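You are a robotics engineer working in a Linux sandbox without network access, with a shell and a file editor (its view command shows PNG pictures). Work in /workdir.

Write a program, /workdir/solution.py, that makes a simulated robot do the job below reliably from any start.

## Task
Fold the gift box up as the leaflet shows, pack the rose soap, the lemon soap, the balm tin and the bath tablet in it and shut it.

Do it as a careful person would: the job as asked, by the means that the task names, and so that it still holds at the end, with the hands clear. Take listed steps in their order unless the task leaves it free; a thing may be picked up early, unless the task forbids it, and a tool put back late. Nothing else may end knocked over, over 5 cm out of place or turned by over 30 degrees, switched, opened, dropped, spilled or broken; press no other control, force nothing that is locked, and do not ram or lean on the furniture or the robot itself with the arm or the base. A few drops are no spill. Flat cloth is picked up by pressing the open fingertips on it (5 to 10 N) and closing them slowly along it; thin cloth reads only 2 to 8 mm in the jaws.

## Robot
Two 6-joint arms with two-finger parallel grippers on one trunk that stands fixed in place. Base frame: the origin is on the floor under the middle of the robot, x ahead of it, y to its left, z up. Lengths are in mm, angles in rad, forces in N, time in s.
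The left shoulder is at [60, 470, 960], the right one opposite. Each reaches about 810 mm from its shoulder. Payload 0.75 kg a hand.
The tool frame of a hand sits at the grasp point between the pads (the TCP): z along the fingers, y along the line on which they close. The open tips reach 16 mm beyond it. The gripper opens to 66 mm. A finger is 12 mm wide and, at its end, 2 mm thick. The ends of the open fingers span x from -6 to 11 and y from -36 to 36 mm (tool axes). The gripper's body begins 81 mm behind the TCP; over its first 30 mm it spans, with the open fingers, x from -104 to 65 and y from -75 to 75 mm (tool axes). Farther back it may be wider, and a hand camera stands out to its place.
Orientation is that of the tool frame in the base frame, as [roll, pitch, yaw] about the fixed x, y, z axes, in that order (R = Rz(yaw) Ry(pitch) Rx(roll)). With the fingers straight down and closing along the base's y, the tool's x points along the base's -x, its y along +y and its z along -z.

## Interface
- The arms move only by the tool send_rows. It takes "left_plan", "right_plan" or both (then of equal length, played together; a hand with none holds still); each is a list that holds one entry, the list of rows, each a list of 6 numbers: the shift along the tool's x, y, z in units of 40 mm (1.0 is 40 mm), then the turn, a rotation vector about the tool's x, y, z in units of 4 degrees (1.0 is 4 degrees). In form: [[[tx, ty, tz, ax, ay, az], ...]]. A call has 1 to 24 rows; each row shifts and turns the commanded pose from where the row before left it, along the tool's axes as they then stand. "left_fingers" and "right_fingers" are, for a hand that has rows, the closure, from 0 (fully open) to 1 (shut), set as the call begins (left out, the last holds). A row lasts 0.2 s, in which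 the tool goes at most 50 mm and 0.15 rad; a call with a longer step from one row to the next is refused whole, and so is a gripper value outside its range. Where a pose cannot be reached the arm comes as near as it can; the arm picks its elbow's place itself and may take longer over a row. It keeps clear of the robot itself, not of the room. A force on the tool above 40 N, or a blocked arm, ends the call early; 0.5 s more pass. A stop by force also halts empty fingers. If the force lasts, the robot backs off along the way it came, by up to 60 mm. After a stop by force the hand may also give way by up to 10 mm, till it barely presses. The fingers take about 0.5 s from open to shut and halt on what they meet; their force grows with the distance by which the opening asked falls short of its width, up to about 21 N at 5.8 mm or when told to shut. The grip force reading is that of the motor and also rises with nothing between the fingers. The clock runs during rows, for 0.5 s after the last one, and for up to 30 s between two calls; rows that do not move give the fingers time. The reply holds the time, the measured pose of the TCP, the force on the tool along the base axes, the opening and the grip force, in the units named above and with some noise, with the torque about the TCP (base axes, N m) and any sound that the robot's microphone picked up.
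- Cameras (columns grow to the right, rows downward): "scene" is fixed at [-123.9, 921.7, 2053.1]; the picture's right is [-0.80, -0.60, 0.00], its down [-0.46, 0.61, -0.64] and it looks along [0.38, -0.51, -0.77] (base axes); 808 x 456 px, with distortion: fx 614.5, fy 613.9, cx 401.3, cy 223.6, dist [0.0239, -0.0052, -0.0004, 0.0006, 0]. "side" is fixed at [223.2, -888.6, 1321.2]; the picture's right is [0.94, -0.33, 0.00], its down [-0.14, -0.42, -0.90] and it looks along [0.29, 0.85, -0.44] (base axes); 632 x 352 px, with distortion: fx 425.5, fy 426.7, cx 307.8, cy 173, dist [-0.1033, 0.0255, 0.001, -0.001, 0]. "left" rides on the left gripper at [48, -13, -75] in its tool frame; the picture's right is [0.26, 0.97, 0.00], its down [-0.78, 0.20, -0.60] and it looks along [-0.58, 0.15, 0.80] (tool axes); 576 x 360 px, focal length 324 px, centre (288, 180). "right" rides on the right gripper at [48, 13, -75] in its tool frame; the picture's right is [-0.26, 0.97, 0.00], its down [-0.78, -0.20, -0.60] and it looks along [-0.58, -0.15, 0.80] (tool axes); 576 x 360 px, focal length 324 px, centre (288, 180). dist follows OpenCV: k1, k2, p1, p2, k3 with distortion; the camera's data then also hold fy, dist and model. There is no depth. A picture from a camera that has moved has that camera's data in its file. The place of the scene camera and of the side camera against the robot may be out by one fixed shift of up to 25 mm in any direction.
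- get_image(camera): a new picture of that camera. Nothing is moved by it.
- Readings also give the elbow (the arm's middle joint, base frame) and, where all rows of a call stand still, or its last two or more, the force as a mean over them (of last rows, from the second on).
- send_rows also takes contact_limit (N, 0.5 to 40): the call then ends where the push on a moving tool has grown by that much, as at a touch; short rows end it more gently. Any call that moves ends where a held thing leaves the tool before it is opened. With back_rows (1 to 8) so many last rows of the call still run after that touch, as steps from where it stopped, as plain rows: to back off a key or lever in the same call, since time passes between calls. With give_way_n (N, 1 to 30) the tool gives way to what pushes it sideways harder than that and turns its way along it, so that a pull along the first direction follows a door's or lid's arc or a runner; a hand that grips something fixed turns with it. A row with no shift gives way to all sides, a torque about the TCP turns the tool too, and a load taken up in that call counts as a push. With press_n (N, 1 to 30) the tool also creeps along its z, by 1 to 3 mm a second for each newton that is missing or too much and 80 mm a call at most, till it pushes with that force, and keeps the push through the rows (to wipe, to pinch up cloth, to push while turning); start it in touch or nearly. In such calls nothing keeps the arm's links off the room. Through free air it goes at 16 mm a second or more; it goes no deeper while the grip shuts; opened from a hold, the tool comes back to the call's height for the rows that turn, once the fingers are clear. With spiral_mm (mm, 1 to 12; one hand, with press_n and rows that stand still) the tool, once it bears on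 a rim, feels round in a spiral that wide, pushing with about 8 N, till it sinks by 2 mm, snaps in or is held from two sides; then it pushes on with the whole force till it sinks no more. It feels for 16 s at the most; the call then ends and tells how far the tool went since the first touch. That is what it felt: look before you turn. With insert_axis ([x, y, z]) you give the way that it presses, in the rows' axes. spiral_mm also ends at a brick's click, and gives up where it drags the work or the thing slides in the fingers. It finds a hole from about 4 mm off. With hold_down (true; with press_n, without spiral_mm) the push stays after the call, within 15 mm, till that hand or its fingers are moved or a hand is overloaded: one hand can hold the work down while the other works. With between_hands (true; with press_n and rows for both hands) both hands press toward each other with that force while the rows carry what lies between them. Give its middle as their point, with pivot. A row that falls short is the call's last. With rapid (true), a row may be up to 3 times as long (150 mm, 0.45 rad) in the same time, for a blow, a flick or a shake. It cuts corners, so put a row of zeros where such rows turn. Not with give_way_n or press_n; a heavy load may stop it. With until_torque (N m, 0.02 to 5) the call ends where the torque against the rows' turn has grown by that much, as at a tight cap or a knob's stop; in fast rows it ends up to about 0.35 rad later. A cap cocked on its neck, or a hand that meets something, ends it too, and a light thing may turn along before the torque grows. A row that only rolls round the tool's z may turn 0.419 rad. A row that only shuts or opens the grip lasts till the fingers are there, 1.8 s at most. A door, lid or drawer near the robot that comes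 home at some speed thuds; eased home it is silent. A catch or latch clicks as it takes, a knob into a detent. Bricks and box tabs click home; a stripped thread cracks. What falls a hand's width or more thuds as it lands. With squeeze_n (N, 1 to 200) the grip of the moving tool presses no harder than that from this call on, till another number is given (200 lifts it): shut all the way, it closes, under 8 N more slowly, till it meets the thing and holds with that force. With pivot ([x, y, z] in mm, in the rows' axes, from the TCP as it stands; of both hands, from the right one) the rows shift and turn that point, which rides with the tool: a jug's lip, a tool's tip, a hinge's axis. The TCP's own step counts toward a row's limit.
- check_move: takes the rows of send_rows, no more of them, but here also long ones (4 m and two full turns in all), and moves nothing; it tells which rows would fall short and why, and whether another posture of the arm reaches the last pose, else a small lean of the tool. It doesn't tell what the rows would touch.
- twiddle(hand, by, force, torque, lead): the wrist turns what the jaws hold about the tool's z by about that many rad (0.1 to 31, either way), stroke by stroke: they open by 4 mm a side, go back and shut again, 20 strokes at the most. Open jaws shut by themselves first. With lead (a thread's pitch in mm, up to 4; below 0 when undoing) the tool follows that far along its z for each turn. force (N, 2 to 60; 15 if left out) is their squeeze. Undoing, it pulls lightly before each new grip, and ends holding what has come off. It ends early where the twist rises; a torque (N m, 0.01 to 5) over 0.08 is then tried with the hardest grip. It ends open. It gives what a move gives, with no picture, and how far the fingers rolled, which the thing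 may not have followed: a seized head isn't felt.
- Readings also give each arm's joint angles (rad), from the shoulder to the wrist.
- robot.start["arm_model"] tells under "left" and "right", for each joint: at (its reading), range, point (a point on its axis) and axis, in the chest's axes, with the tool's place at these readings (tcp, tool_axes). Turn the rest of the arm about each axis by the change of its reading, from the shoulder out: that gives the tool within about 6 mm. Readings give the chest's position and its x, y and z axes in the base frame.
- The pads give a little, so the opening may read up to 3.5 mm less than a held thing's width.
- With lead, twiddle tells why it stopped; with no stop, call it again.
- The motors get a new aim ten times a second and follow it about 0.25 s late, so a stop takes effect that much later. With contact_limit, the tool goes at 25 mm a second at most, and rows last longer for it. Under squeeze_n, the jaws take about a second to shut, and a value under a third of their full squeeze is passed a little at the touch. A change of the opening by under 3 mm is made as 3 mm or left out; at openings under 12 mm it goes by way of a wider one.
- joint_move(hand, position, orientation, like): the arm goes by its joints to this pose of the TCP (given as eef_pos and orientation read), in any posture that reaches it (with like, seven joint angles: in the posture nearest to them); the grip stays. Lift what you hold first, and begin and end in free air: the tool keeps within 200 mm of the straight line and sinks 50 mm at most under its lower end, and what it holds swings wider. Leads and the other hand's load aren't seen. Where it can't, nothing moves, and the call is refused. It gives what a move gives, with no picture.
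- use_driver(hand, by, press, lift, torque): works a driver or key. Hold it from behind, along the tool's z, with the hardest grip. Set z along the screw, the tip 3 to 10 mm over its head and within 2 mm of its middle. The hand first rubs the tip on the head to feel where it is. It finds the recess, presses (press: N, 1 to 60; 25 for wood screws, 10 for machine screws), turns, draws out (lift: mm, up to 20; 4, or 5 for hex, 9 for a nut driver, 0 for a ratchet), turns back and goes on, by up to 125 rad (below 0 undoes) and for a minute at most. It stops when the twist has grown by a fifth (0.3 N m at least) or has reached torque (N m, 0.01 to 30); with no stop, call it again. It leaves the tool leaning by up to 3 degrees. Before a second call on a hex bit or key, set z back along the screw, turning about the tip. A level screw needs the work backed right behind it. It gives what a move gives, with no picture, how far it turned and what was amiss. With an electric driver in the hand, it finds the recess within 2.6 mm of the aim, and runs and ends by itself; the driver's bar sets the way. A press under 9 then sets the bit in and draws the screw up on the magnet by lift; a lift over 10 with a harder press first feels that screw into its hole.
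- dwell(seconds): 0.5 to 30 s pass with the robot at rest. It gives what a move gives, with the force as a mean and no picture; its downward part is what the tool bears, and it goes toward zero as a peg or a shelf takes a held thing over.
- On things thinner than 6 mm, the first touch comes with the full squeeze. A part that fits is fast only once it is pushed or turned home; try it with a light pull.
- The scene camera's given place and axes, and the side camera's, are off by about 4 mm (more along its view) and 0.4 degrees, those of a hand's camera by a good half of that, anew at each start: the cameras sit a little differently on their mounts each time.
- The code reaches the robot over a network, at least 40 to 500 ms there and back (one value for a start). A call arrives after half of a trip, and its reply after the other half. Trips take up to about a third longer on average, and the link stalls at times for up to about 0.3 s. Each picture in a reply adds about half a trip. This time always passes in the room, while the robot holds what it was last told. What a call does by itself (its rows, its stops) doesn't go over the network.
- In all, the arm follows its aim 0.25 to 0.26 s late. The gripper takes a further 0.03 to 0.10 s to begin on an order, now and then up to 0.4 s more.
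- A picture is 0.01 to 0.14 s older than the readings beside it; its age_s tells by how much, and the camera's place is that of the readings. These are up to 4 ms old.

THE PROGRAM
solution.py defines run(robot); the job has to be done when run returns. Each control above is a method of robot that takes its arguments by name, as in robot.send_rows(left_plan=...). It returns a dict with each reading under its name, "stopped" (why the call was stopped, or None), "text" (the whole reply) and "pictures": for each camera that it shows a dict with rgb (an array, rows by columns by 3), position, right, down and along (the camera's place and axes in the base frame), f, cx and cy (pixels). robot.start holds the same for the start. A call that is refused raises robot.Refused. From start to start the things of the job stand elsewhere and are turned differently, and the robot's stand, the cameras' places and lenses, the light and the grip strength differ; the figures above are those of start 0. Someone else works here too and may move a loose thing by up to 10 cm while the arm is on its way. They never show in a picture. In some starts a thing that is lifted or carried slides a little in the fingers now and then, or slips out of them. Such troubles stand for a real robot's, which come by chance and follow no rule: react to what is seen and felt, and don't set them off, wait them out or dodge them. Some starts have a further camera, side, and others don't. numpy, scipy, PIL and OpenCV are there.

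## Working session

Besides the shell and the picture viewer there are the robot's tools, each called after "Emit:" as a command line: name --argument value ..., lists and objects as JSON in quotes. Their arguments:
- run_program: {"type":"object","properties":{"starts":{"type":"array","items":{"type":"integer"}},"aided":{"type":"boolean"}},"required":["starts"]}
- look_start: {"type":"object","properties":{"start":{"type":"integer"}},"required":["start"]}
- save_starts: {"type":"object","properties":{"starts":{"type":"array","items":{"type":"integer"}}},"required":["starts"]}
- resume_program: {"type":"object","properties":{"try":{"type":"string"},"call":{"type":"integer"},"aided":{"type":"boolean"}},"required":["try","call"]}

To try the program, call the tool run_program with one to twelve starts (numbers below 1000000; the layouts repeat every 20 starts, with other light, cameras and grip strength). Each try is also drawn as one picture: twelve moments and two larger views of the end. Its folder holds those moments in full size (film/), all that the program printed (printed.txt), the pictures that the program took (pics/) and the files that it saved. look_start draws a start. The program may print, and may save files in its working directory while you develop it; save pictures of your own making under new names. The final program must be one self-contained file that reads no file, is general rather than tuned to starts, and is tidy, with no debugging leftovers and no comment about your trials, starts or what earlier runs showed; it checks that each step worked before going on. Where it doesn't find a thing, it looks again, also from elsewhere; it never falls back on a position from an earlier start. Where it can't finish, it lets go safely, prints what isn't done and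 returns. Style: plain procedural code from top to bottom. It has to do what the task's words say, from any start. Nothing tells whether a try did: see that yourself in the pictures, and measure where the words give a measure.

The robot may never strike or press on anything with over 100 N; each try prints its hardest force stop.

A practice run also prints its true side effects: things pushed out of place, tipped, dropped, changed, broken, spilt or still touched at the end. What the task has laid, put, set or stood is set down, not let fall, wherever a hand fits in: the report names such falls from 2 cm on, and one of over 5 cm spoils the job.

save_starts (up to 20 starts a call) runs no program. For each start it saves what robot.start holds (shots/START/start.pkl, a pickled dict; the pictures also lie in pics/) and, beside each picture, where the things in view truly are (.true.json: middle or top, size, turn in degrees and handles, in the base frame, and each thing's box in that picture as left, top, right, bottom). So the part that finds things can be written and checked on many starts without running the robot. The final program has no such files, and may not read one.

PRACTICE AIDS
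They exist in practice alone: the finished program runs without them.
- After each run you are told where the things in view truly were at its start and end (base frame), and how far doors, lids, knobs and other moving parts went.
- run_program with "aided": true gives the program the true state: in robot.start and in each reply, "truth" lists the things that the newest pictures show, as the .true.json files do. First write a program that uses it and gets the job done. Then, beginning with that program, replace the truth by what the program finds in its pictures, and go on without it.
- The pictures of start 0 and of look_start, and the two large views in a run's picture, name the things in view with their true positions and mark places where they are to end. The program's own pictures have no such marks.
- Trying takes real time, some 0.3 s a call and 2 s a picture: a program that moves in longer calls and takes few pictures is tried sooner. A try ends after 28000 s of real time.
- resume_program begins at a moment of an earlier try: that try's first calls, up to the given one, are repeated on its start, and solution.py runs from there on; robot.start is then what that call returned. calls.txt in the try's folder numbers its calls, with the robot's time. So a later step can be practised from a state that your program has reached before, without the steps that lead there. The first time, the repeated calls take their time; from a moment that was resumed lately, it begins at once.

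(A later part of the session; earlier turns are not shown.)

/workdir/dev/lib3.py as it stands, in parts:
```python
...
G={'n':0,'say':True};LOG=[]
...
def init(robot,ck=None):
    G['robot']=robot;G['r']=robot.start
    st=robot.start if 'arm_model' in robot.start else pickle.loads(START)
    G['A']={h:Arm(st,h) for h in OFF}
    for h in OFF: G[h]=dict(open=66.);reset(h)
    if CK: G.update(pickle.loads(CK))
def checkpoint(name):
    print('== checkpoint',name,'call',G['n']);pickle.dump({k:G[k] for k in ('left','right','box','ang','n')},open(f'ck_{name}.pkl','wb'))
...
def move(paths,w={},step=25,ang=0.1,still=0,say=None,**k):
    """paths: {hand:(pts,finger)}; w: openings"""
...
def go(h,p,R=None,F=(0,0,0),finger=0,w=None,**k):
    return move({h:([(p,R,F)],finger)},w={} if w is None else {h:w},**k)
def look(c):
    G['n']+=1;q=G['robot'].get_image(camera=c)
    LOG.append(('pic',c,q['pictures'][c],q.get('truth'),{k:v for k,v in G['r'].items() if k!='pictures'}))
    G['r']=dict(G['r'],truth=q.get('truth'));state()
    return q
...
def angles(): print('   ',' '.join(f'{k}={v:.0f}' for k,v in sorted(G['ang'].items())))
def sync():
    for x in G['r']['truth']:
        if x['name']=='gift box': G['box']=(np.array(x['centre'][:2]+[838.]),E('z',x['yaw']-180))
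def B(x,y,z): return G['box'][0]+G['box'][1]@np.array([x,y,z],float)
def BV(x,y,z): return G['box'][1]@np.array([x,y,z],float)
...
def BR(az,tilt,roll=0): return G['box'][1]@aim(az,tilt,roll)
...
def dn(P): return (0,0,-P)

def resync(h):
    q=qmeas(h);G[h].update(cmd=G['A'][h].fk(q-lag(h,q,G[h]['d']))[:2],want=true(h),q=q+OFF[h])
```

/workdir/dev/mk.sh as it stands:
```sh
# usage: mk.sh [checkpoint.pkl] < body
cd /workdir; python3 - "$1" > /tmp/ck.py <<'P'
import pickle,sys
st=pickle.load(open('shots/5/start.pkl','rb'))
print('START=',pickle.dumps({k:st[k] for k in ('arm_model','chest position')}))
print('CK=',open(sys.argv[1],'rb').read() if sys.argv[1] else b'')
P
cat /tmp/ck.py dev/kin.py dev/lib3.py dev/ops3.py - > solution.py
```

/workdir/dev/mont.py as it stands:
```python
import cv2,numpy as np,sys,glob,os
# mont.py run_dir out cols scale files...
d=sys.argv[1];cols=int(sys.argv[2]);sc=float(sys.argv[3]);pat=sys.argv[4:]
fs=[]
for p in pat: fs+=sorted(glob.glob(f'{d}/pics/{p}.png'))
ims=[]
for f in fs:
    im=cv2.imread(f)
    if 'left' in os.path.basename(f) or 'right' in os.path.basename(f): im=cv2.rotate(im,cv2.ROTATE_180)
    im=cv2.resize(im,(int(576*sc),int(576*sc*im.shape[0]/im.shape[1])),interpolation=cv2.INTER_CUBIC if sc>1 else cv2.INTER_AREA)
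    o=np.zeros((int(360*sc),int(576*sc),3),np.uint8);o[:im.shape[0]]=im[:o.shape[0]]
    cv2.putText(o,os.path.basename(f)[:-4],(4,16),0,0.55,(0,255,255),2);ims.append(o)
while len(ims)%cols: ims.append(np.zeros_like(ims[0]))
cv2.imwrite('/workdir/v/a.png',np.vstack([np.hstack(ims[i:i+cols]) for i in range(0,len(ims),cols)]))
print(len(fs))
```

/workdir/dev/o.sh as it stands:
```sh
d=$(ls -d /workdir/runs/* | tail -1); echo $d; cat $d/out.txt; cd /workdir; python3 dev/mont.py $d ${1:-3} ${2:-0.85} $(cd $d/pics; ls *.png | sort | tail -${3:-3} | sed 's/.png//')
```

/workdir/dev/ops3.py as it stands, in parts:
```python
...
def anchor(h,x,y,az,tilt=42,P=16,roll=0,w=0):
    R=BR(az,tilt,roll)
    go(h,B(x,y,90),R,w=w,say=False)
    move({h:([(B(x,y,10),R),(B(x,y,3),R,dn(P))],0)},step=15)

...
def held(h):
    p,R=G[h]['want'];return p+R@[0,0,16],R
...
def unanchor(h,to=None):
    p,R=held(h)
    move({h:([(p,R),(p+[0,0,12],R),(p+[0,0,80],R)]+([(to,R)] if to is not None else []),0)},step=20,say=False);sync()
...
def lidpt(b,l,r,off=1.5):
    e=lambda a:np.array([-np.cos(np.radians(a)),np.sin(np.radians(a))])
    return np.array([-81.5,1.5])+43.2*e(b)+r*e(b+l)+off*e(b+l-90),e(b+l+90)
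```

Emit:
resume_program --try "056_start5" --call 282 --aided true

```text
start 5: the program ran to its end; ended at 545 s after 12 calls; force stops 0; side effects: guest box roll is still touched; picture: runs/057_start5/film.png
truly, at the start (base frame, mm): gift box middle [410.0, -100.0, 839.0], turned 180.0 degrees; rose soap middle [441.0, 216.0, 847.0], turned -105.0 degrees; gift box inside top [410.0, -102.0, 841.0], turned 180.0 degrees; lemon soap middle [341.0, 139.0, 847.0], turned -80.0 degrees; balm tin middle [426.0, 142.0, 847.0], turned -7.0 degrees; bath tablet middle [355.0, 224.0, 847.0], turned -4.0 degrees; gift box right front ear middle [312.0, 5.0, 839.0], turned to -0.0 degrees (shut 90.0, open 0.0); gift box right side middle [312.0, -100.0, 839.0], turned to 0.0 degrees (shut 90.0, open 0.0); gift box front wall middle [410.0, 3.0, 839.0], turned to -0.0 degrees (shut 90.0, open 0.0); gift box wall top middle [410.0, 28.0, 839.0], turned to 0.0 degrees (shut 90.0, open 0.0); gift box inner wall middle [410.0, 52.0, 839.0], turned to 0.0 degrees (shut 90.0, open 0.0); gift box right back ear middle [312.0, -203.0, 839.0], turned to 0.0 degrees (shut 90.0, open 0.0); UV steriliser start button middle [543.0, 300.0, 868.0], slid to -0.0 (shut 0.0, open 2.0); gift box back wall middle [410.0, -204.0, 839.0], turned to -0.0 degrees (shut 90.0, open 0.0); gift box left front ear middle [508.0, 5.0, 839.0], turned to -0.0 degrees (shut 90.0, open 0.0); gift box left side middle [508.0, -100.0, 839.0], turned to 0.0 degrees (shut 90.0, open 0.0)
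truly, at the end (base frame, mm): gift box middle [400.0, 101.0, 839.0], turned -179.0 degrees; rose soap middle [429.0, 132.0, 850.0], turned -90.0 degrees; gift box inside top [400.0, 99.0, 841.0], turned -179.0 degrees; lemon soap middle [370.0, 69.0, 850.0], turned -89.0 degrees; balm tin middle [431.0, 69.0, 850.0], turned -7.0 degrees; bath tablet middle [369.0, 131.0, 850.0], turned -3.0 degrees; gift box wall top middle [399.0, 178.0, 883.0], turned to 80.6 degrees (shut 90.0, open 0.0); gift box front wall middle [399.0, 182.0, 861.0], turned to 90.6 degrees (shut 90.0, open 0.0); gift box inner wall middle [399.0, 175.0, 862.0], turned to 98.3 degrees (shut 90.0, open 0.0); gift box left front ear middle [449.0, 179.0, 862.0], turned to 90.9 degrees (shut 90.0, open 0.0); gift box left side middle [477.0, 102.0, 861.0], turned to 88.7 degrees (shut 90.0, open 0.0); gift box right side middle [323.0, 100.0, 861.0], turned to 88.7 degrees (shut 90.0, open 0.0); gift box left back ear middle [453.0, 24.0, 861.0], turned to 91.2 degrees (shut 90.0, open 0.0); gift box right back ear middle [348.0, 21.0, 861.0], turned to 87.5 degrees (shut 90.0, open 0.0); gift box back wall middle [401.0, -2.0, 839.0], turned to -0.0 degrees (shut 90.0, open 0.0); UV steriliser start button middle [543.0, 300.0, 868.0], slid to -0.0 (shut 0.0, open 2.0)
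truly, parts that move: gift box right front ear turns from 90 (shut) to 0 (open) degrees: -0 at the start, -0 to -0 on the way, -0 at the end; gift box right side turns from 90 (shut) to 0 (open) degrees: 0 at the start, 0 to 88.7 on the way, 88.7 at the end; gift box front wall turns from 90 (shut) to 0 (open) degrees: -0 at the start, -0 to 90.6 on the way, 90.6 at the end; gift box wall top turns from 90 (shut) to 0 (open) degrees: 0 at the start, 0 to 80.6 on the way, 80.6 at the end; gift box inner wall turns from 90 (shut) to 0 (open) degrees: 0 at the start, 0 to 98.3 on the way, 98.3 at the end; gift box right back ear turns from 90 (shut) to 0 (open) degrees: 0 at the start, 0 to 87.5 on the way, 87.5 at the end; UV steriliser start button slides from 0 (shut) to 2 (open) mm: -0 at the start, -0 to -0 on the way, -0 at the end; gift box back wall turns from 90 (shut) to 0 (open) degrees: -0 at the start, -0 to -0 on the way, -0 at the end
```

```bash
cd /workdir; sh dev/o.sh 2 1 4
```

```text
/workdir/runs/057_start5
r [   0 -295   35] e[-4  0 -3] F[0 1 1] o50  | 400,101 y1 
r [   0 -210  119] e[-2 -4 -3] F[-2 -2  0] o50  | 400,101 y1 l=46 
    fw=90 iw=100 l=46 lbe=92 lf=81 lfe=90 llw=91 ls=90 rbe=88 rfe=90 rlw=89 rs=90 wt=80
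r [  0 -85 173] e[-1 -2 -2] F[-4 -4 -1] o50  | 400,101 y1 l=33 
    fw=90 iw=100 l=33 lbe=92 lf=81 lfe=90 llw=91 ls=90 rbe=88 rfe=90 rlw=89 rs=90 wt=80
r [  0   1 151] e[-1 -1  0] F[-4 -6 -1] o50  | 400,101 y1 
    fw=90 iw=100 l=33 lbe=92 lf=81 lfe=90 llw=91 ls=90 rbe=88 rfe=90 rlw=89 rs=90 wt=80
IK miss right [ -0.   26.2 126.2] 7.2 [ 54.2  66.1   2.   20.   83.1 -34. ]
r [  0  26 126] e[-1 -7  6] F[4 6 1] o50  | 400,101 y1 
    fw=90 iw=100 l=33 lbe=92 lf=81 lfe=90 llw=91 ls=90 rbe=88 rfe=90 rlw=89 rs=90 wt=80
== checkpoint half call 294
4
```

View /workdir/v/a.png

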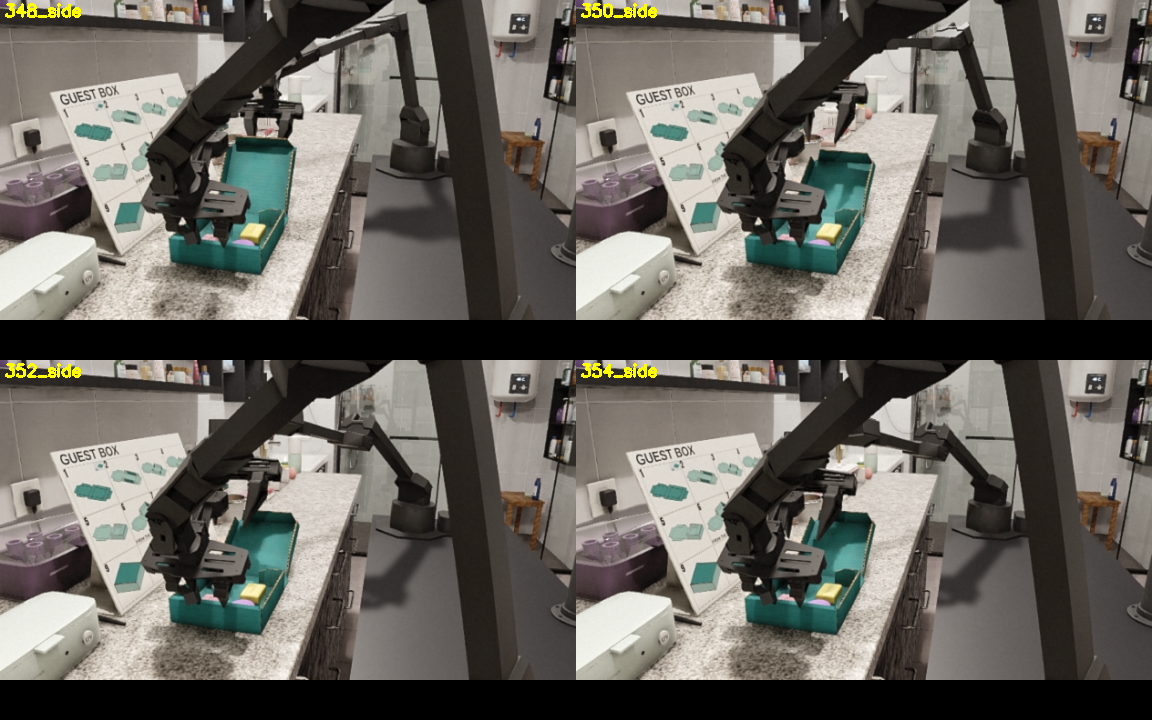

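```bash
cd /workdir; sh dev/mk.sh runs/056_start5/ck_lifted.pkl <<'E'
def run(robot):
    init(robot);resync('right');look('scene');sync()
    unanchor('left');anchor('left',0,10,-90,tilt=30,P=16)
    h='right';R=BR(90,42,0)
    go(h,B(0,-300,170),BR(90,10,90),w=50,say=False);go(h,B(0,-310,120),R,say=False);go(h,B(0,-295,35),R)
    move({h:([(B(0,-240,30),R),(B(0,-190,20),R),(B(0,-160,16),R)],0)},step=12);look('side');angles()
    def Q(b,l,fn,ft,r=22):
        p,n=lidpt(b,l,r);t=np.array([-n[1],n[0]])
        c=np.interp(b+l,(125,145),(1,0));p=p-c*np.array([4,3.7])+(1-c)*np.array([6.3,5.7])
        return B(0,*p),R,BV(0,*(n*fn+t*ft))
    for seq in ([(0,75,3,0)],[(5,75,4,3),(20,70,4,3)],[(35,62,4,2),(50,55,3,2)],[(65,50,3,2)]):
        move({h:([Q(*a) for a in seq],0)},step=6);look('side');angles()
    checkpoint('half')
E
```

```text
(no output)
```

Emit:
resume_program --try "056_start5" --call 282 --aided true

```text
start 5: the program ran to its end; ended at 549 s after 17 calls; force stops 0; side effects: guest box is still touched; guest box lid is still touched; guest box flap is still touched; picture: runs/058_start5/film.png
truly, at the start (base frame, mm): gift box middle [410.0, -100.0, 839.0], turned 180.0 degrees; rose soap middle [441.0, 216.0, 847.0], turned -105.0 degrees; gift box inside top [410.0, -102.0, 841.0], turned 180.0 degrees; lemon soap middle [341.0, 139.0, 847.0], turned -80.0 degrees; balm tin middle [426.0, 142.0, 847.0], turned -7.0 degrees; bath tablet middle [355.0, 224.0, 847.0], turned -4.0 degrees; gift box right front ear middle [312.0, 5.0, 839.0], turned to -0.0 degrees (shut 90.0, open 0.0); gift box right side middle [312.0, -100.0, 839.0], turned to 0.0 degrees (shut 90.0, open 0.0); gift box front wall middle [410.0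, 3.0, 839.0], turned to -0.0 degrees (shut 90.0, open 0.0); gift box wall top middle [410.0, 28.0, 839.0], turned to 0.0 degrees (shut 90.0, open 0.0); gift box inner wall middle [410.0, 52.0, 839.0], turned to 0.0 degrees (shut 90.0, open 0.0); gift box right back ear middle [312.0, -203.0, 839.0], turned to 0.0 degrees (shut 90.0, open 0.0); UV steriliser start button middle [543.0, 300.0, 868.0], slid to -0.0 (shut 0.0, open 2.0); gift box back wall middle [410.0, -204.0, 839.0], turned to -0.0 degrees (shut 90.0, open 0.0); gift box left front ear middle [508.0, 5.0, 839.0], turned to -0.0 degrees (shut 90.0, open 0.0); gift box left side middle [508.0, -100.0, 839.0], turned to 0.0 degrees (shut 90.0, open 0.0)
truly, at the end (base frame, mm): gift box middle [401.0, 103.0, 839.0], turned -178.0 degrees; rose soap middle [430.0, 134.0, 850.0], turned -89.0 degrees; lemon soap middle [372.0, 70.0, 850.0], turned -88.0 degrees; balm tin middle [433.0, 71.0, 850.0], turned -6.0 degrees; bath tablet middle [370.0, 132.0, 850.0], turned -2.0 degrees; gift box back wall middle [404.0, 13.0, 860.0], turned to 68.8 degrees (shut 90.0, open 0.0); gift box lid middle [404.0, 28.0, 953.0], turned to 38.0 degrees (shut 90.0, open 0.0); gift box inner wall middle [399.0, 177.0, 862.0], turned to 98.3 degrees (shut 90.0, open 0.0); gift box front wall middle [399.0, 185.0, 861.0], turned to 89.4 degrees (shut 90.0, open 0.0); gift box wall top middle [399.0, 181.0, 883.0], turned to 80.6 degrees (shut 90.0, open 0.0); gift box right back ear middle [351.0, 22.0, 861.0], turned to 87.6 degrees (shut 90.0, open 0.0); gift box right side middle [324.0, 100.0, 861.0], turned to 88.7 degrees (shut 90.0, open 0.0); gift box left side middle [478.0, 105.0, 861.0], turned to 88.7 degrees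 (shut 90.0, open 0.0); gift box left back ear middle [456.0, 27.0, 861.0], turned to 91.2 degrees (shut 90.0, open 0.0); gift box right lid wing middle [331.0, 42.0, 951.0], turned to 89.2 degrees (shut 90.0, open 0.0); gift box left lid wing middle [475.0, 46.0, 951.0], turned to 90.9 degrees (shut 90.0, open 0.0)
truly, parts that move: gift box right front ear turns from 90 (shut) to 0 (open) degrees: -0 at the start, -0 to -0 on the way, -0 at the end; gift box right side turns from 90 (shut) to 0 (open) degrees: 0 at the start, 0 to 88.7 on the way, 88.7 at the end; gift box front wall turns from 90 (shut) to 0 (open) degrees: -0 at the start, -0 to 90.6 on the way, 89.4 at the end; gift box wall top turns from 90 (shut) to 0 (open) degrees: 0 at the start, 0 to 80.6 on the way, 80.6 at the end; gift box inner wall turns from 90 (shut) to 0 (open) degrees: 0 at the start, 0 to 98.3 on the way, 98.3 at the end; gift box right back ear turns from 90 (shut) to 0 (open) degrees: 0 at the start, 0 to 87.6 on the way, 87.6 at the end; UV steriliser start button slides from 0 (shut) to 2 (open) mm: -0 at the start, -0 to -0 on the way, -0 at the end; gift box back wall turns from 90 (shut) to 0 (open) degrees: -0 at the start, -0 to 68.8 on the way, 68.8 at the end
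```

```bash
cd /workdir; sh dev/o.sh 2 1 4
```

```text
/workdir/runs/058_start5
l [ 0 10  3] e[-3  1  0] F[ 1  3 22] o0  | 400,101 y1 
r [   0 -295   35] e[-4  1 -3] F[0 0 2] o50  | 400,101 y1 
r [   0 -160   16] e[  7 -12   9] F[-11 -21  16] o50  | 401,102 y2 l=51 lf=97 
    fw=90 iw=100 l=51 lbe=92 lf=97 lfe=90 llw=91 ls=90 rbe=88 rfe=90 rlw=89 rs=90 wt=80
r [   0 -136   19] e[-7  4  0] F[-3 -4  1] o50  | 401,103 y2 bw=9 l=59 
    bw=9 fw=90 iw=100 l=59 lbe=92 lf=97 lfe=90 llw=91 ls=90 rbe=88 rfe=90 rlw=89 rs=90 wt=80
r [   0 -128   35] e[-7  6  6] F[ 0 -4 -2] o50  | 401,103 y2 l=48 bw=34 
    bw=34 fw=90 iw=100 l=48 lbe=92 lf=97 lfe=90 llw=91 ls=90 rbe=88 rfe=90 rlw=89 rs=90 wt=80
r [   0 -109   53] e[-6  3  3] F[-3 -6  1] o50  | 401,103 y2 bw=54 
    bw=54 fw=90 iw=100 l=48 lbe=92 lf=97 lfe=90 llw=91 ls=90 rbe=88 rfe=90 rlw=89 rs=90 wt=80
r [  0 -96  58] e[-4  2  1] F[-3 -7  1] o50  | 401,103 y2 bw=68 l=38 
    bw=68 fw=90 iw=100 l=38 lbe=92 lf=97 lfe=90 llw=91 ls=90 rbe=88 rfe=90 rlw=89 rs=90 wt=80
== checkpoint half call 299
4
```

View /workdir/v/a.png

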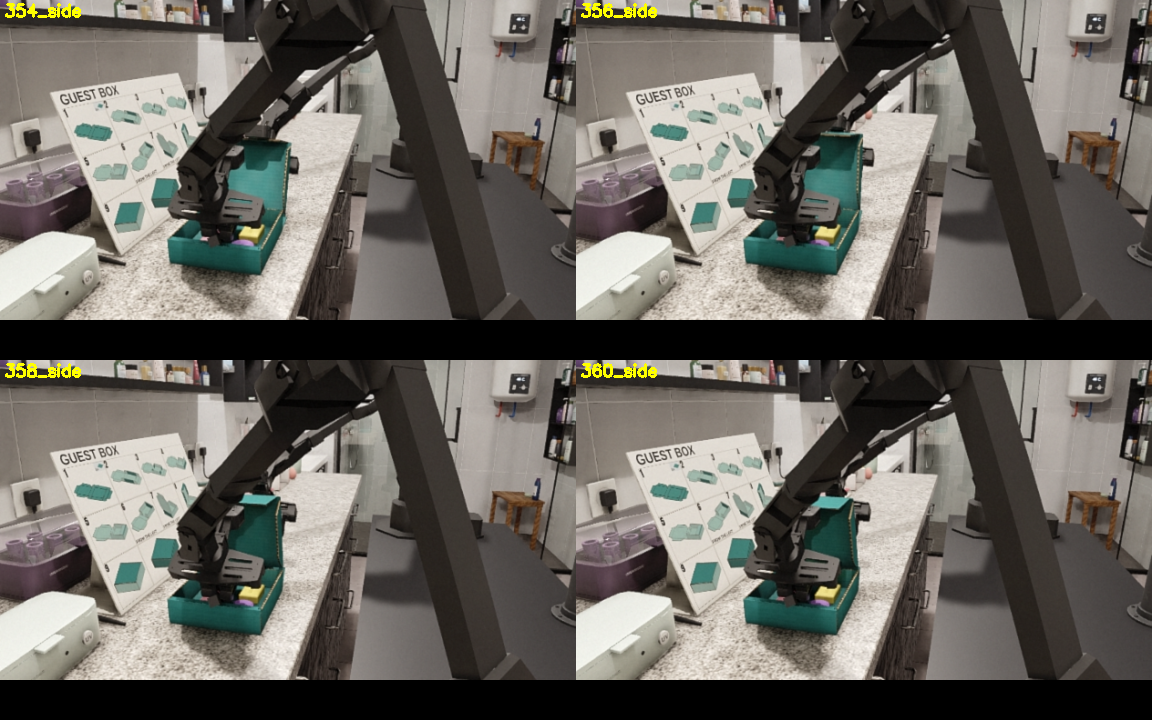

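```bash
cd /workdir; sh dev/mk.sh runs/058_start5/ck_half.pkl <<'E'
def run(robot):
    init(robot);look('scene');sync()
    h='right';R=BR(90,42,0)
    def Q(b,l,fn,ft,r=22):
        p,n=lidpt(b,l,r);t=np.array([-n[1],n[0]])
        c=np.interp(b+l,(125,145),(1,0));p=p-c*np.array([4,3.7])+(1-c)*np.array([6.3,5.7])
        return B(0,*p),R,BV(0,*(n*fn+t*ft))
    move({h:([Q(50,45,0,0)],0)},step=6)
    p,RL=held('left');R2=BR(-90,45,0)
    move({'left':([(p,RL),(B(0,25,40),RL),(B(0,70,70),R2),(B(0,79,52),R2)],0)},step=15)
    go('left',B(0,79,52),R2,w=50,say=False);go('left',B(0,79,44),R2,dn(12),step=5)
    for seq in ([(65,50,3,2),(80,48,3,3),(90,48,3,3)],[(92,62,4,3)]):
        move({h:([Q(*a) for a in seq],0)},step=6);look('side');angles()
    checkpoint('l60')
    move({'left':([(B(0,79,46),R2),(B(0,110,60),R2),(B(0,150,100),R2)],0)},step=15)
    for seq in ([(92,75,5,2)],[(92,90,8,2)],[(92,92,14,2)]):
        move({h:([Q(*a) for a in seq],0)},step=3);look('side');angles()
    checkpoint('l90')
E
```

```text
(no output)
```

Emit:
resume_program --try "058_start5" --call 299 --aided true

```text
start 5: the program ran to its end; ended at 566 s after 16 calls; force stops 0; side effects: guest box lid is still touched; picture: runs/059_start5/film.png
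truly, at the start (base frame, mm): gift box middle [410.0, -100.0, 839.0], turned 180.0 degrees; rose soap middle [441.0, 216.0, 847.0], turned -105.0 degrees; gift box inside top [410.0, -102.0, 841.0], turned 180.0 degrees; lemon soap middle [341.0, 139.0, 847.0], turned -80.0 degrees; balm tin middle [426.0, 142.0, 847.0], turned -7.0 degrees; bath tablet middle [355.0, 224.0, 847.0], turned -4.0 degrees; gift box right front ear middle [312.0, 5.0, 839.0], turned to -0.0 degrees (shut 90.0, open 0.0); gift box right side middle [312.0, -100.0, 839.0], turned to 0.0 degrees (shut 90.0, open 0.0); gift box front wall middle [410.0, 3.0, 839.0], turned to -0.0 degrees (shut 90.0, open 0.0); gift box wall top middle [410.0, 28.0, 839.0], turned to 0.0 degrees (shut 90.0, open 0.0); gift box inner wall middle [410.0, 52.0, 839.0], turned to 0.0 degrees (shut 90.0, open 0.0); gift box right back ear middle [312.0, -203.0, 839.0], turned to 0.0 degrees (shut 90.0, open 0.0); UV steriliser start button middle [543.0, 300.0, 868.0], slid to -0.0 (shut 0.0, open 2.0); gift box back wall middle [410.0, -204.0, 839.0], turned to -0.0 degrees (shut 90.0, open 0.0); gift box left front ear middle [508.0, 5.0, 839.0], turned to -0.0 degrees (shut 90.0, open 0.0); gift box left side middle [508.0, -100.0, 839.0], turned to 0.0 degrees (shut 90.0, open 0.0)
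truly, at the end (base frame, mm): gift box middle [398.0, 120.0, 839.0], turned -178.0 degrees; rose soap middle [427.0, 151.0, 850.0], turned -89.0 degrees; lemon soap middle [369.0, 88.0, 850.0], turned -89.0 degrees; balm tin middle [430.0, 88.0, 850.0], turned -6.0 degrees; bath tablet middle [367.0, 150.0, 850.0], turned -2.0 degrees; gift box back wall middle [401.0, 39.0, 861.0], turned to 90.5 degrees (shut 90.0, open 0.0); gift box right back ear middle [348.0, 40.0, 861.0], turned to 90.0 degrees (shut 90.0, open 0.0); gift box lid middle [399.0, 113.0, 900.0], turned to 76.1 degrees (shut 90.0, open 0.0); gift box left back ear middle [453.0, 44.0, 861.0], turned to 91.6 degrees (shut 90.0, open 0.0); gift box lid flap middle [396.0, 191.0, 901.0], turned to 91.2 degrees (shut 90.0, open 0.0); gift box wall top middle [396.0, 199.0, 882.0], turned to 91.6 degrees (shut 90.0, open 0.0); gift box right lid wing middle [326.0, 118.0, 885.0], turned to 89.2 degrees (shut 90.0, open 0.0); gift box front wall middle [396.0, 202.0, 861.0], turned to 89.3 degrees (shut 90.0, open 0.0); gift box right side middle [322.0, 118.0, 861.0], turned to 89.3 degrees (shut 90.0, open 0.0); gift box left lid wing middle [470.0, 122.0, 885.0], turned to 90.9 degrees (shut 90.0, open 0.0); gift box inner wall middle [396.0, 195.0, 861.0], turned to 87.4 degrees (shut 90.0, open 0.0)
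truly, parts that move: gift box right front ear turns from 90 (shut) to 0 (open) degrees: -0 at the start, -0 to -0 on the way, -0 at the end; gift box right side turns from 90 (shut) to 0 (open) degrees: 0 at the start, 0 to 89.3 on the way, 89.3 at the end; gift box front wall turns from 90 (shut) to 0 (open) degrees: -0 at the start, -0 to 90.6 on the way, 89.3 at the end; gift box wall top turns from 90 (shut) to 0 (open) degrees: 0 at the start, 0 to 91.6 on the way, 91.6 at the end; gift box inner wall turns from 90 (shut) to 0 (open) degrees: 0 at the start, 0 to 98.3 on the way, 87.4 at the end; gift box right back ear turns from 90 (shut) to 0 (open) degrees: 0 at the start, 0 to 92.1 on the way, 90 at the end; UV steriliser start button slides from 0 (shut) to 2 (open) mm: -0 at the start, -0 to -0 on the way, -0 at the end; gift box back wall turns from 90 (shut) to 0 (open) degrees: -0 at the start, -0 to 90.7 on the way, 90.5 at the end
```

```bash
cd /workdir; sh dev/o.sh 2 1 4
```

```text
/workdir/runs/059_start5
r [   0 -113   53] e[-1 -3 -2] F[ 4  2 -2] o50  | 401,103 y2 l=36 bw=49 
l [ 0 79 52] e[ 0 -3 -1] F[ 1 -1  1] o0  | 401,111 y2 l=33 bw=42 lf=91 
l [ 0 79 44] e[ 0 -3  4] F[ 2 -2 21] o50  | 401,112 y2 wt=86 iw=93 
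r [  0 -63  63] e[-10   5  -1] F[-2 -6  0] o50  | 401,112 y2 wt=91 iw=88 bw=91 l=44 rbe=90 
    bw=91 fw=90 iw=88 l=44 lbe=92 lf=91 lfe=90 llw=91 ls=90 rbe=90 rfe=90 rlw=89 rs=90 wt=91
r [  0 -55  61] e[-8  2 -1] F[ -5 -10   4] o50  | 401,112 y2 l=64 rbe=92 
    bw=91 fw=90 iw=88 l=64 lbe=92 lf=91 lfe=90 llw=91 ls=90 rbe=92 rfe=90 rlw=89 rs=90 wt=91
== checkpoint l60 call 308
l [  0 150 100] e[-1  0 -5] F[-1 -1 -2] o50  | 398,120 y2 l=54 rbe=90 
r [  0 -53  57] e[-12   8   3] F[-3 -2  7] o50  | 398,120 y2 l=64 
    bw=91 fw=90 iw=88 l=64 lbe=92 lf=91 lfe=90 llw=91 ls=90 rbe=90 rfe=90 rlw=89 rs=90 wt=91
r [  0 -52  51] e[-12   9   5] F[-1 -2 14] o50  | 398,120 y2 l=76 
    bw=91 fw=90 iw=88 l=76 lbe=92 lf=91 lfe=90 llw=91 ls=90 rbe=90 rfe=90 rlw=89 rs=90 wt=91
r [  0 -52  50] e[-12   8   6] F[ 0  2 22] o50  | 398,120 y2 
    bw=91 fw=90 iw=88 l=76 lbe=92 lf=91 lfe=90 llw=91 ls=90 rbe=90 rfe=90 rlw=89 rs=90 wt=91
== checkpoint l90 call 315
4
```

View /workdir/v/a.png

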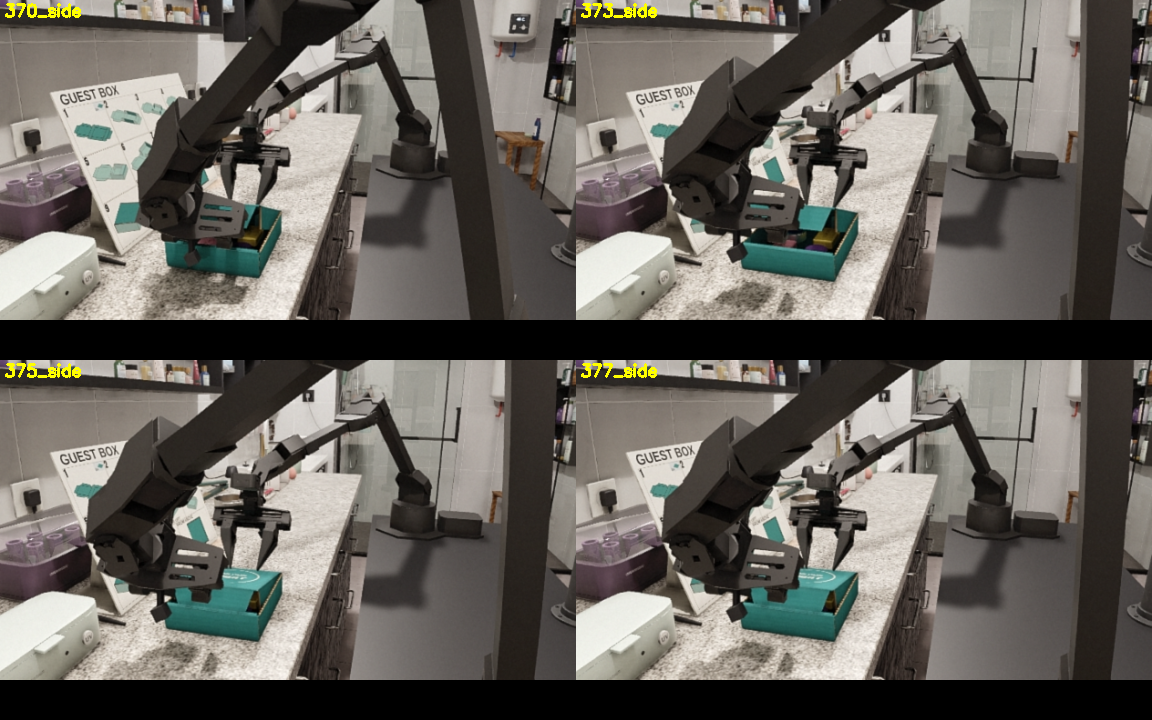

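```bash
cd /workdir; sh dev/mk.sh runs/059_start5/ck_l90.pkl <<'E'
def run(robot):
    init(robot);look('scene');sync()
    h='left';R=BR(-90,45,0)
    go(h,B(0,100,66),R)
    for y,z in ((80,66),(74,65),(70,62),(70,54)): go(h,B(0,y,z),R,step=4)
    look('side');angles()
    move({h:([(B(0,90,62),R),(B(0,90,100),R),(B(0,55,100),R)],0)},step=15)
    for z,F in ((60,0),(50,3),(46,6),(46,14)): go(h,B(0,55,z),R,dn(F),step=5)
    look('side');angles();checkpoint('pressed')
    unanchor('right',B(0,-200,150));unanchor('left',B(0,200,150));look('side');angles();G['robot'].dwell(seconds=20);look('scene');angles()
E
```

```text
(no output)
```

Emit:
resume_program --try "059_start5" --call 315 --aided true

```text
start 5: the program ran to its end; ended at 609 s after 18 calls; force stops 0; side effects: none; picture: runs/060_start5/film.png
truly, at the start (base frame, mm): gift box middle [410.0, -100.0, 839.0], turned 180.0 degrees; rose soap middle [441.0, 216.0, 847.0], turned -105.0 degrees; gift box inside top [410.0, -102.0, 841.0], turned 180.0 degrees; lemon soap middle [341.0, 139.0, 847.0], turned -80.0 degrees; balm tin middle [426.0, 142.0, 847.0], turned -7.0 degrees; bath tablet middle [355.0, 224.0, 847.0], turned -4.0 degrees; gift box right front ear middle [312.0, 5.0, 839.0], turned to -0.0 degrees (shut 90.0, open 0.0); gift box right side middle [312.0, -100.0, 839.0], turned to 0.0 degrees (shut 90.0, open 0.0); gift box front wall middle [410.0, 3.0, 839.0], turned to -0.0 degrees (shut 90.0, open 0.0); gift box wall top middle [410.0, 28.0, 839.0], turned to 0.0 degrees (shut 90.0, open 0.0); gift box inner wall middle [410.0, 52.0, 839.0], turned to 0.0 degrees (shut 90.0, open 0.0); gift box right back ear middle [312.0, -203.0, 839.0], turned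 to 0.0 degrees (shut 90.0, open 0.0); UV steriliser start button middle [543.0, 300.0, 868.0], slid to -0.0 (shut 0.0, open 2.0); gift box back wall middle [410.0, -204.0, 839.0], turned to -0.0 degrees (shut 90.0, open 0.0); gift box left front ear middle [508.0, 5.0, 839.0], turned to -0.0 degrees (shut 90.0, open 0.0); gift box left side middle [508.0, -100.0, 839.0], turned to 0.0 degrees (shut 90.0, open 0.0)
truly, at the end (base frame, mm): gift box middle [398.0, 120.0, 839.0], turned -178.0 degrees; rose soap middle [427.0, 151.0, 850.0], turned -89.0 degrees; gift box inside top [398.0, 118.0, 841.0], turned -178.0 degrees; lemon soap middle [369.0, 87.0, 850.0], turned -89.0 degrees; balm tin middle [430.0, 88.0, 850.0], turned -6.0 degrees; bath tablet middle [367.0, 149.0, 850.0], turned -2.0 degrees; gift box lid middle [401.0, 35.0, 946.0], turned to 57.3 degrees (shut 90.0, open 0.0); gift box lid flap middle [400.0, 75.0, 1013.0], turned to 90.6 degrees (shut 90.0, open 0.0); gift box left lid wing middle [472.0, 54.0, 943.0], turned to 90.4 degrees (shut 90.0, open 0.0); gift box right lid wing middle [328.0, 50.0, 943.0], turned to 88.9 degrees (shut 90.0, open 0.0); gift box wall top middle [396.0, 198.0, 882.0], turned to 91.6 degrees (shut 90.0, open 0.0); gift box back wall middle [401.0, 25.0, 856.0], turned to 50.9 degrees (shut 90.0, open 0.0); gift box front wall middle [396.0, 202.0, 861.0], turned to 89.3 degrees (shut 90.0, open 0.0); gift box inner wall middle [396.0, 195.0, 861.0], turned to 87.4 degrees (shut 90.0, open 0.0); gift box right back ear middle [348.0, 39.0, 861.0], turned to 87.9 degrees (shut 90.0, open 0.0); gift box left back ear middle [453.0, 43.0, 861.0], turned to 88.9 degrees (shut 90.0, open 0.0)
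truly, parts that move: gift box right front ear turns from 90 (shut) to 0 (open) degrees: -0 at the start, -0 to -0 on the way, -0 at the end; gift box right side turns from 90 (shut) to 0 (open) degrees: 0 at the start, 0 to 89.8 on the way, 89.8 at the end; gift box front wall turns from 90 (shut) to 0 (open) degrees: -0 at the start, -0 to 89.6 on the way, 89.3 at the end; gift box wall top turns from 90 (shut) to 0 (open) degrees: 0 at the start, 0 to 91.6 on the way, 91.6 at the end; gift box inner wall turns from 90 (shut) to 0 (open) degrees: 0 at the start, 0 to 98.3 on the way, 87.4 at the end; gift box right back ear turns from 90 (shut) to 0 (open) degrees: 0 at the start, 0 to 92.1 on the way, 87.9 at the end; UV steriliser start button slides from 0 (shut) to 2 (open) mm: -0 at the start, -0 to -0 on the way, -0 at the end; gift box back wall turns from 90 (shut) to 0 (open) degrees: -0 at the start, -0 to 90.7 on the way, 50.9 at the end
```

```bash
cd /workdir; sh dev/o.sh 2 1 4
```

```text
/workdir/runs/060_start5
l [  0 100  66] e[-1 -1 -3] F[1 0 1] o50  | 398,120 y2 
l [ 0 80 66] e[-2  0 -4] F[-3  1  0] o50  | 398,120 y2 
l [ 0 74 65] e[ 0  0 -4] F[-2  4  2] o50  | 398,120 y2 
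l [ 0 70 62] e[ 4  5 -3] F[-2  5  2] o50  | 398,120 y2 
l [ 0 70 54] e[ 0 -1 -2] F[1 0 2] o50  | 398,120 y2 bw=87 lf=95 l=95 
    bw=87 fw=90 iw=88 l=95 lbe=92 lf=95 lfe=90 llw=91 ls=90 rbe=90 rfe=90 rlw=89 rs=90 wt=91
l [  0  55 100] e[-2 -1 -3] F[-4  2 -1] o50  | 398,120 y2 
l [ 0 55 60] e[ 0 -1 -1] F[0 0 2] o50  | 398,120 y2 
l [ 0 55 50] e[-2  0 -5] F[2 0 1] o50  | 398,120 y2 
l [ 0 55 46] e[-3  0 -3] F[1 1 8] o50  | 398,120 y2 
l [ 0 55 46] e[-3  0 -3] F[ 1  0 17] o50  | 398,120 y2 
    bw=87 fw=90 iw=88 l=95 lbe=92 lf=95 lfe=90 llw=91 ls=90 rbe=90 rfe=90 rlw=89 rs=90 wt=91
== checkpoint pressed call 328
    bw=51 fw=90 iw=88 l=57 lbe=89 lf=91 lfe=90 llw=91 ls=90 rbe=88 rfe=90 rlw=89 rs=90 wt=91
    bw=51 fw=90 iw=88 l=57 lbe=89 lf=91 lfe=90 llw=91 ls=90 rbe=88 rfe=90 rlw=89 rs=90 wt=91
4
```

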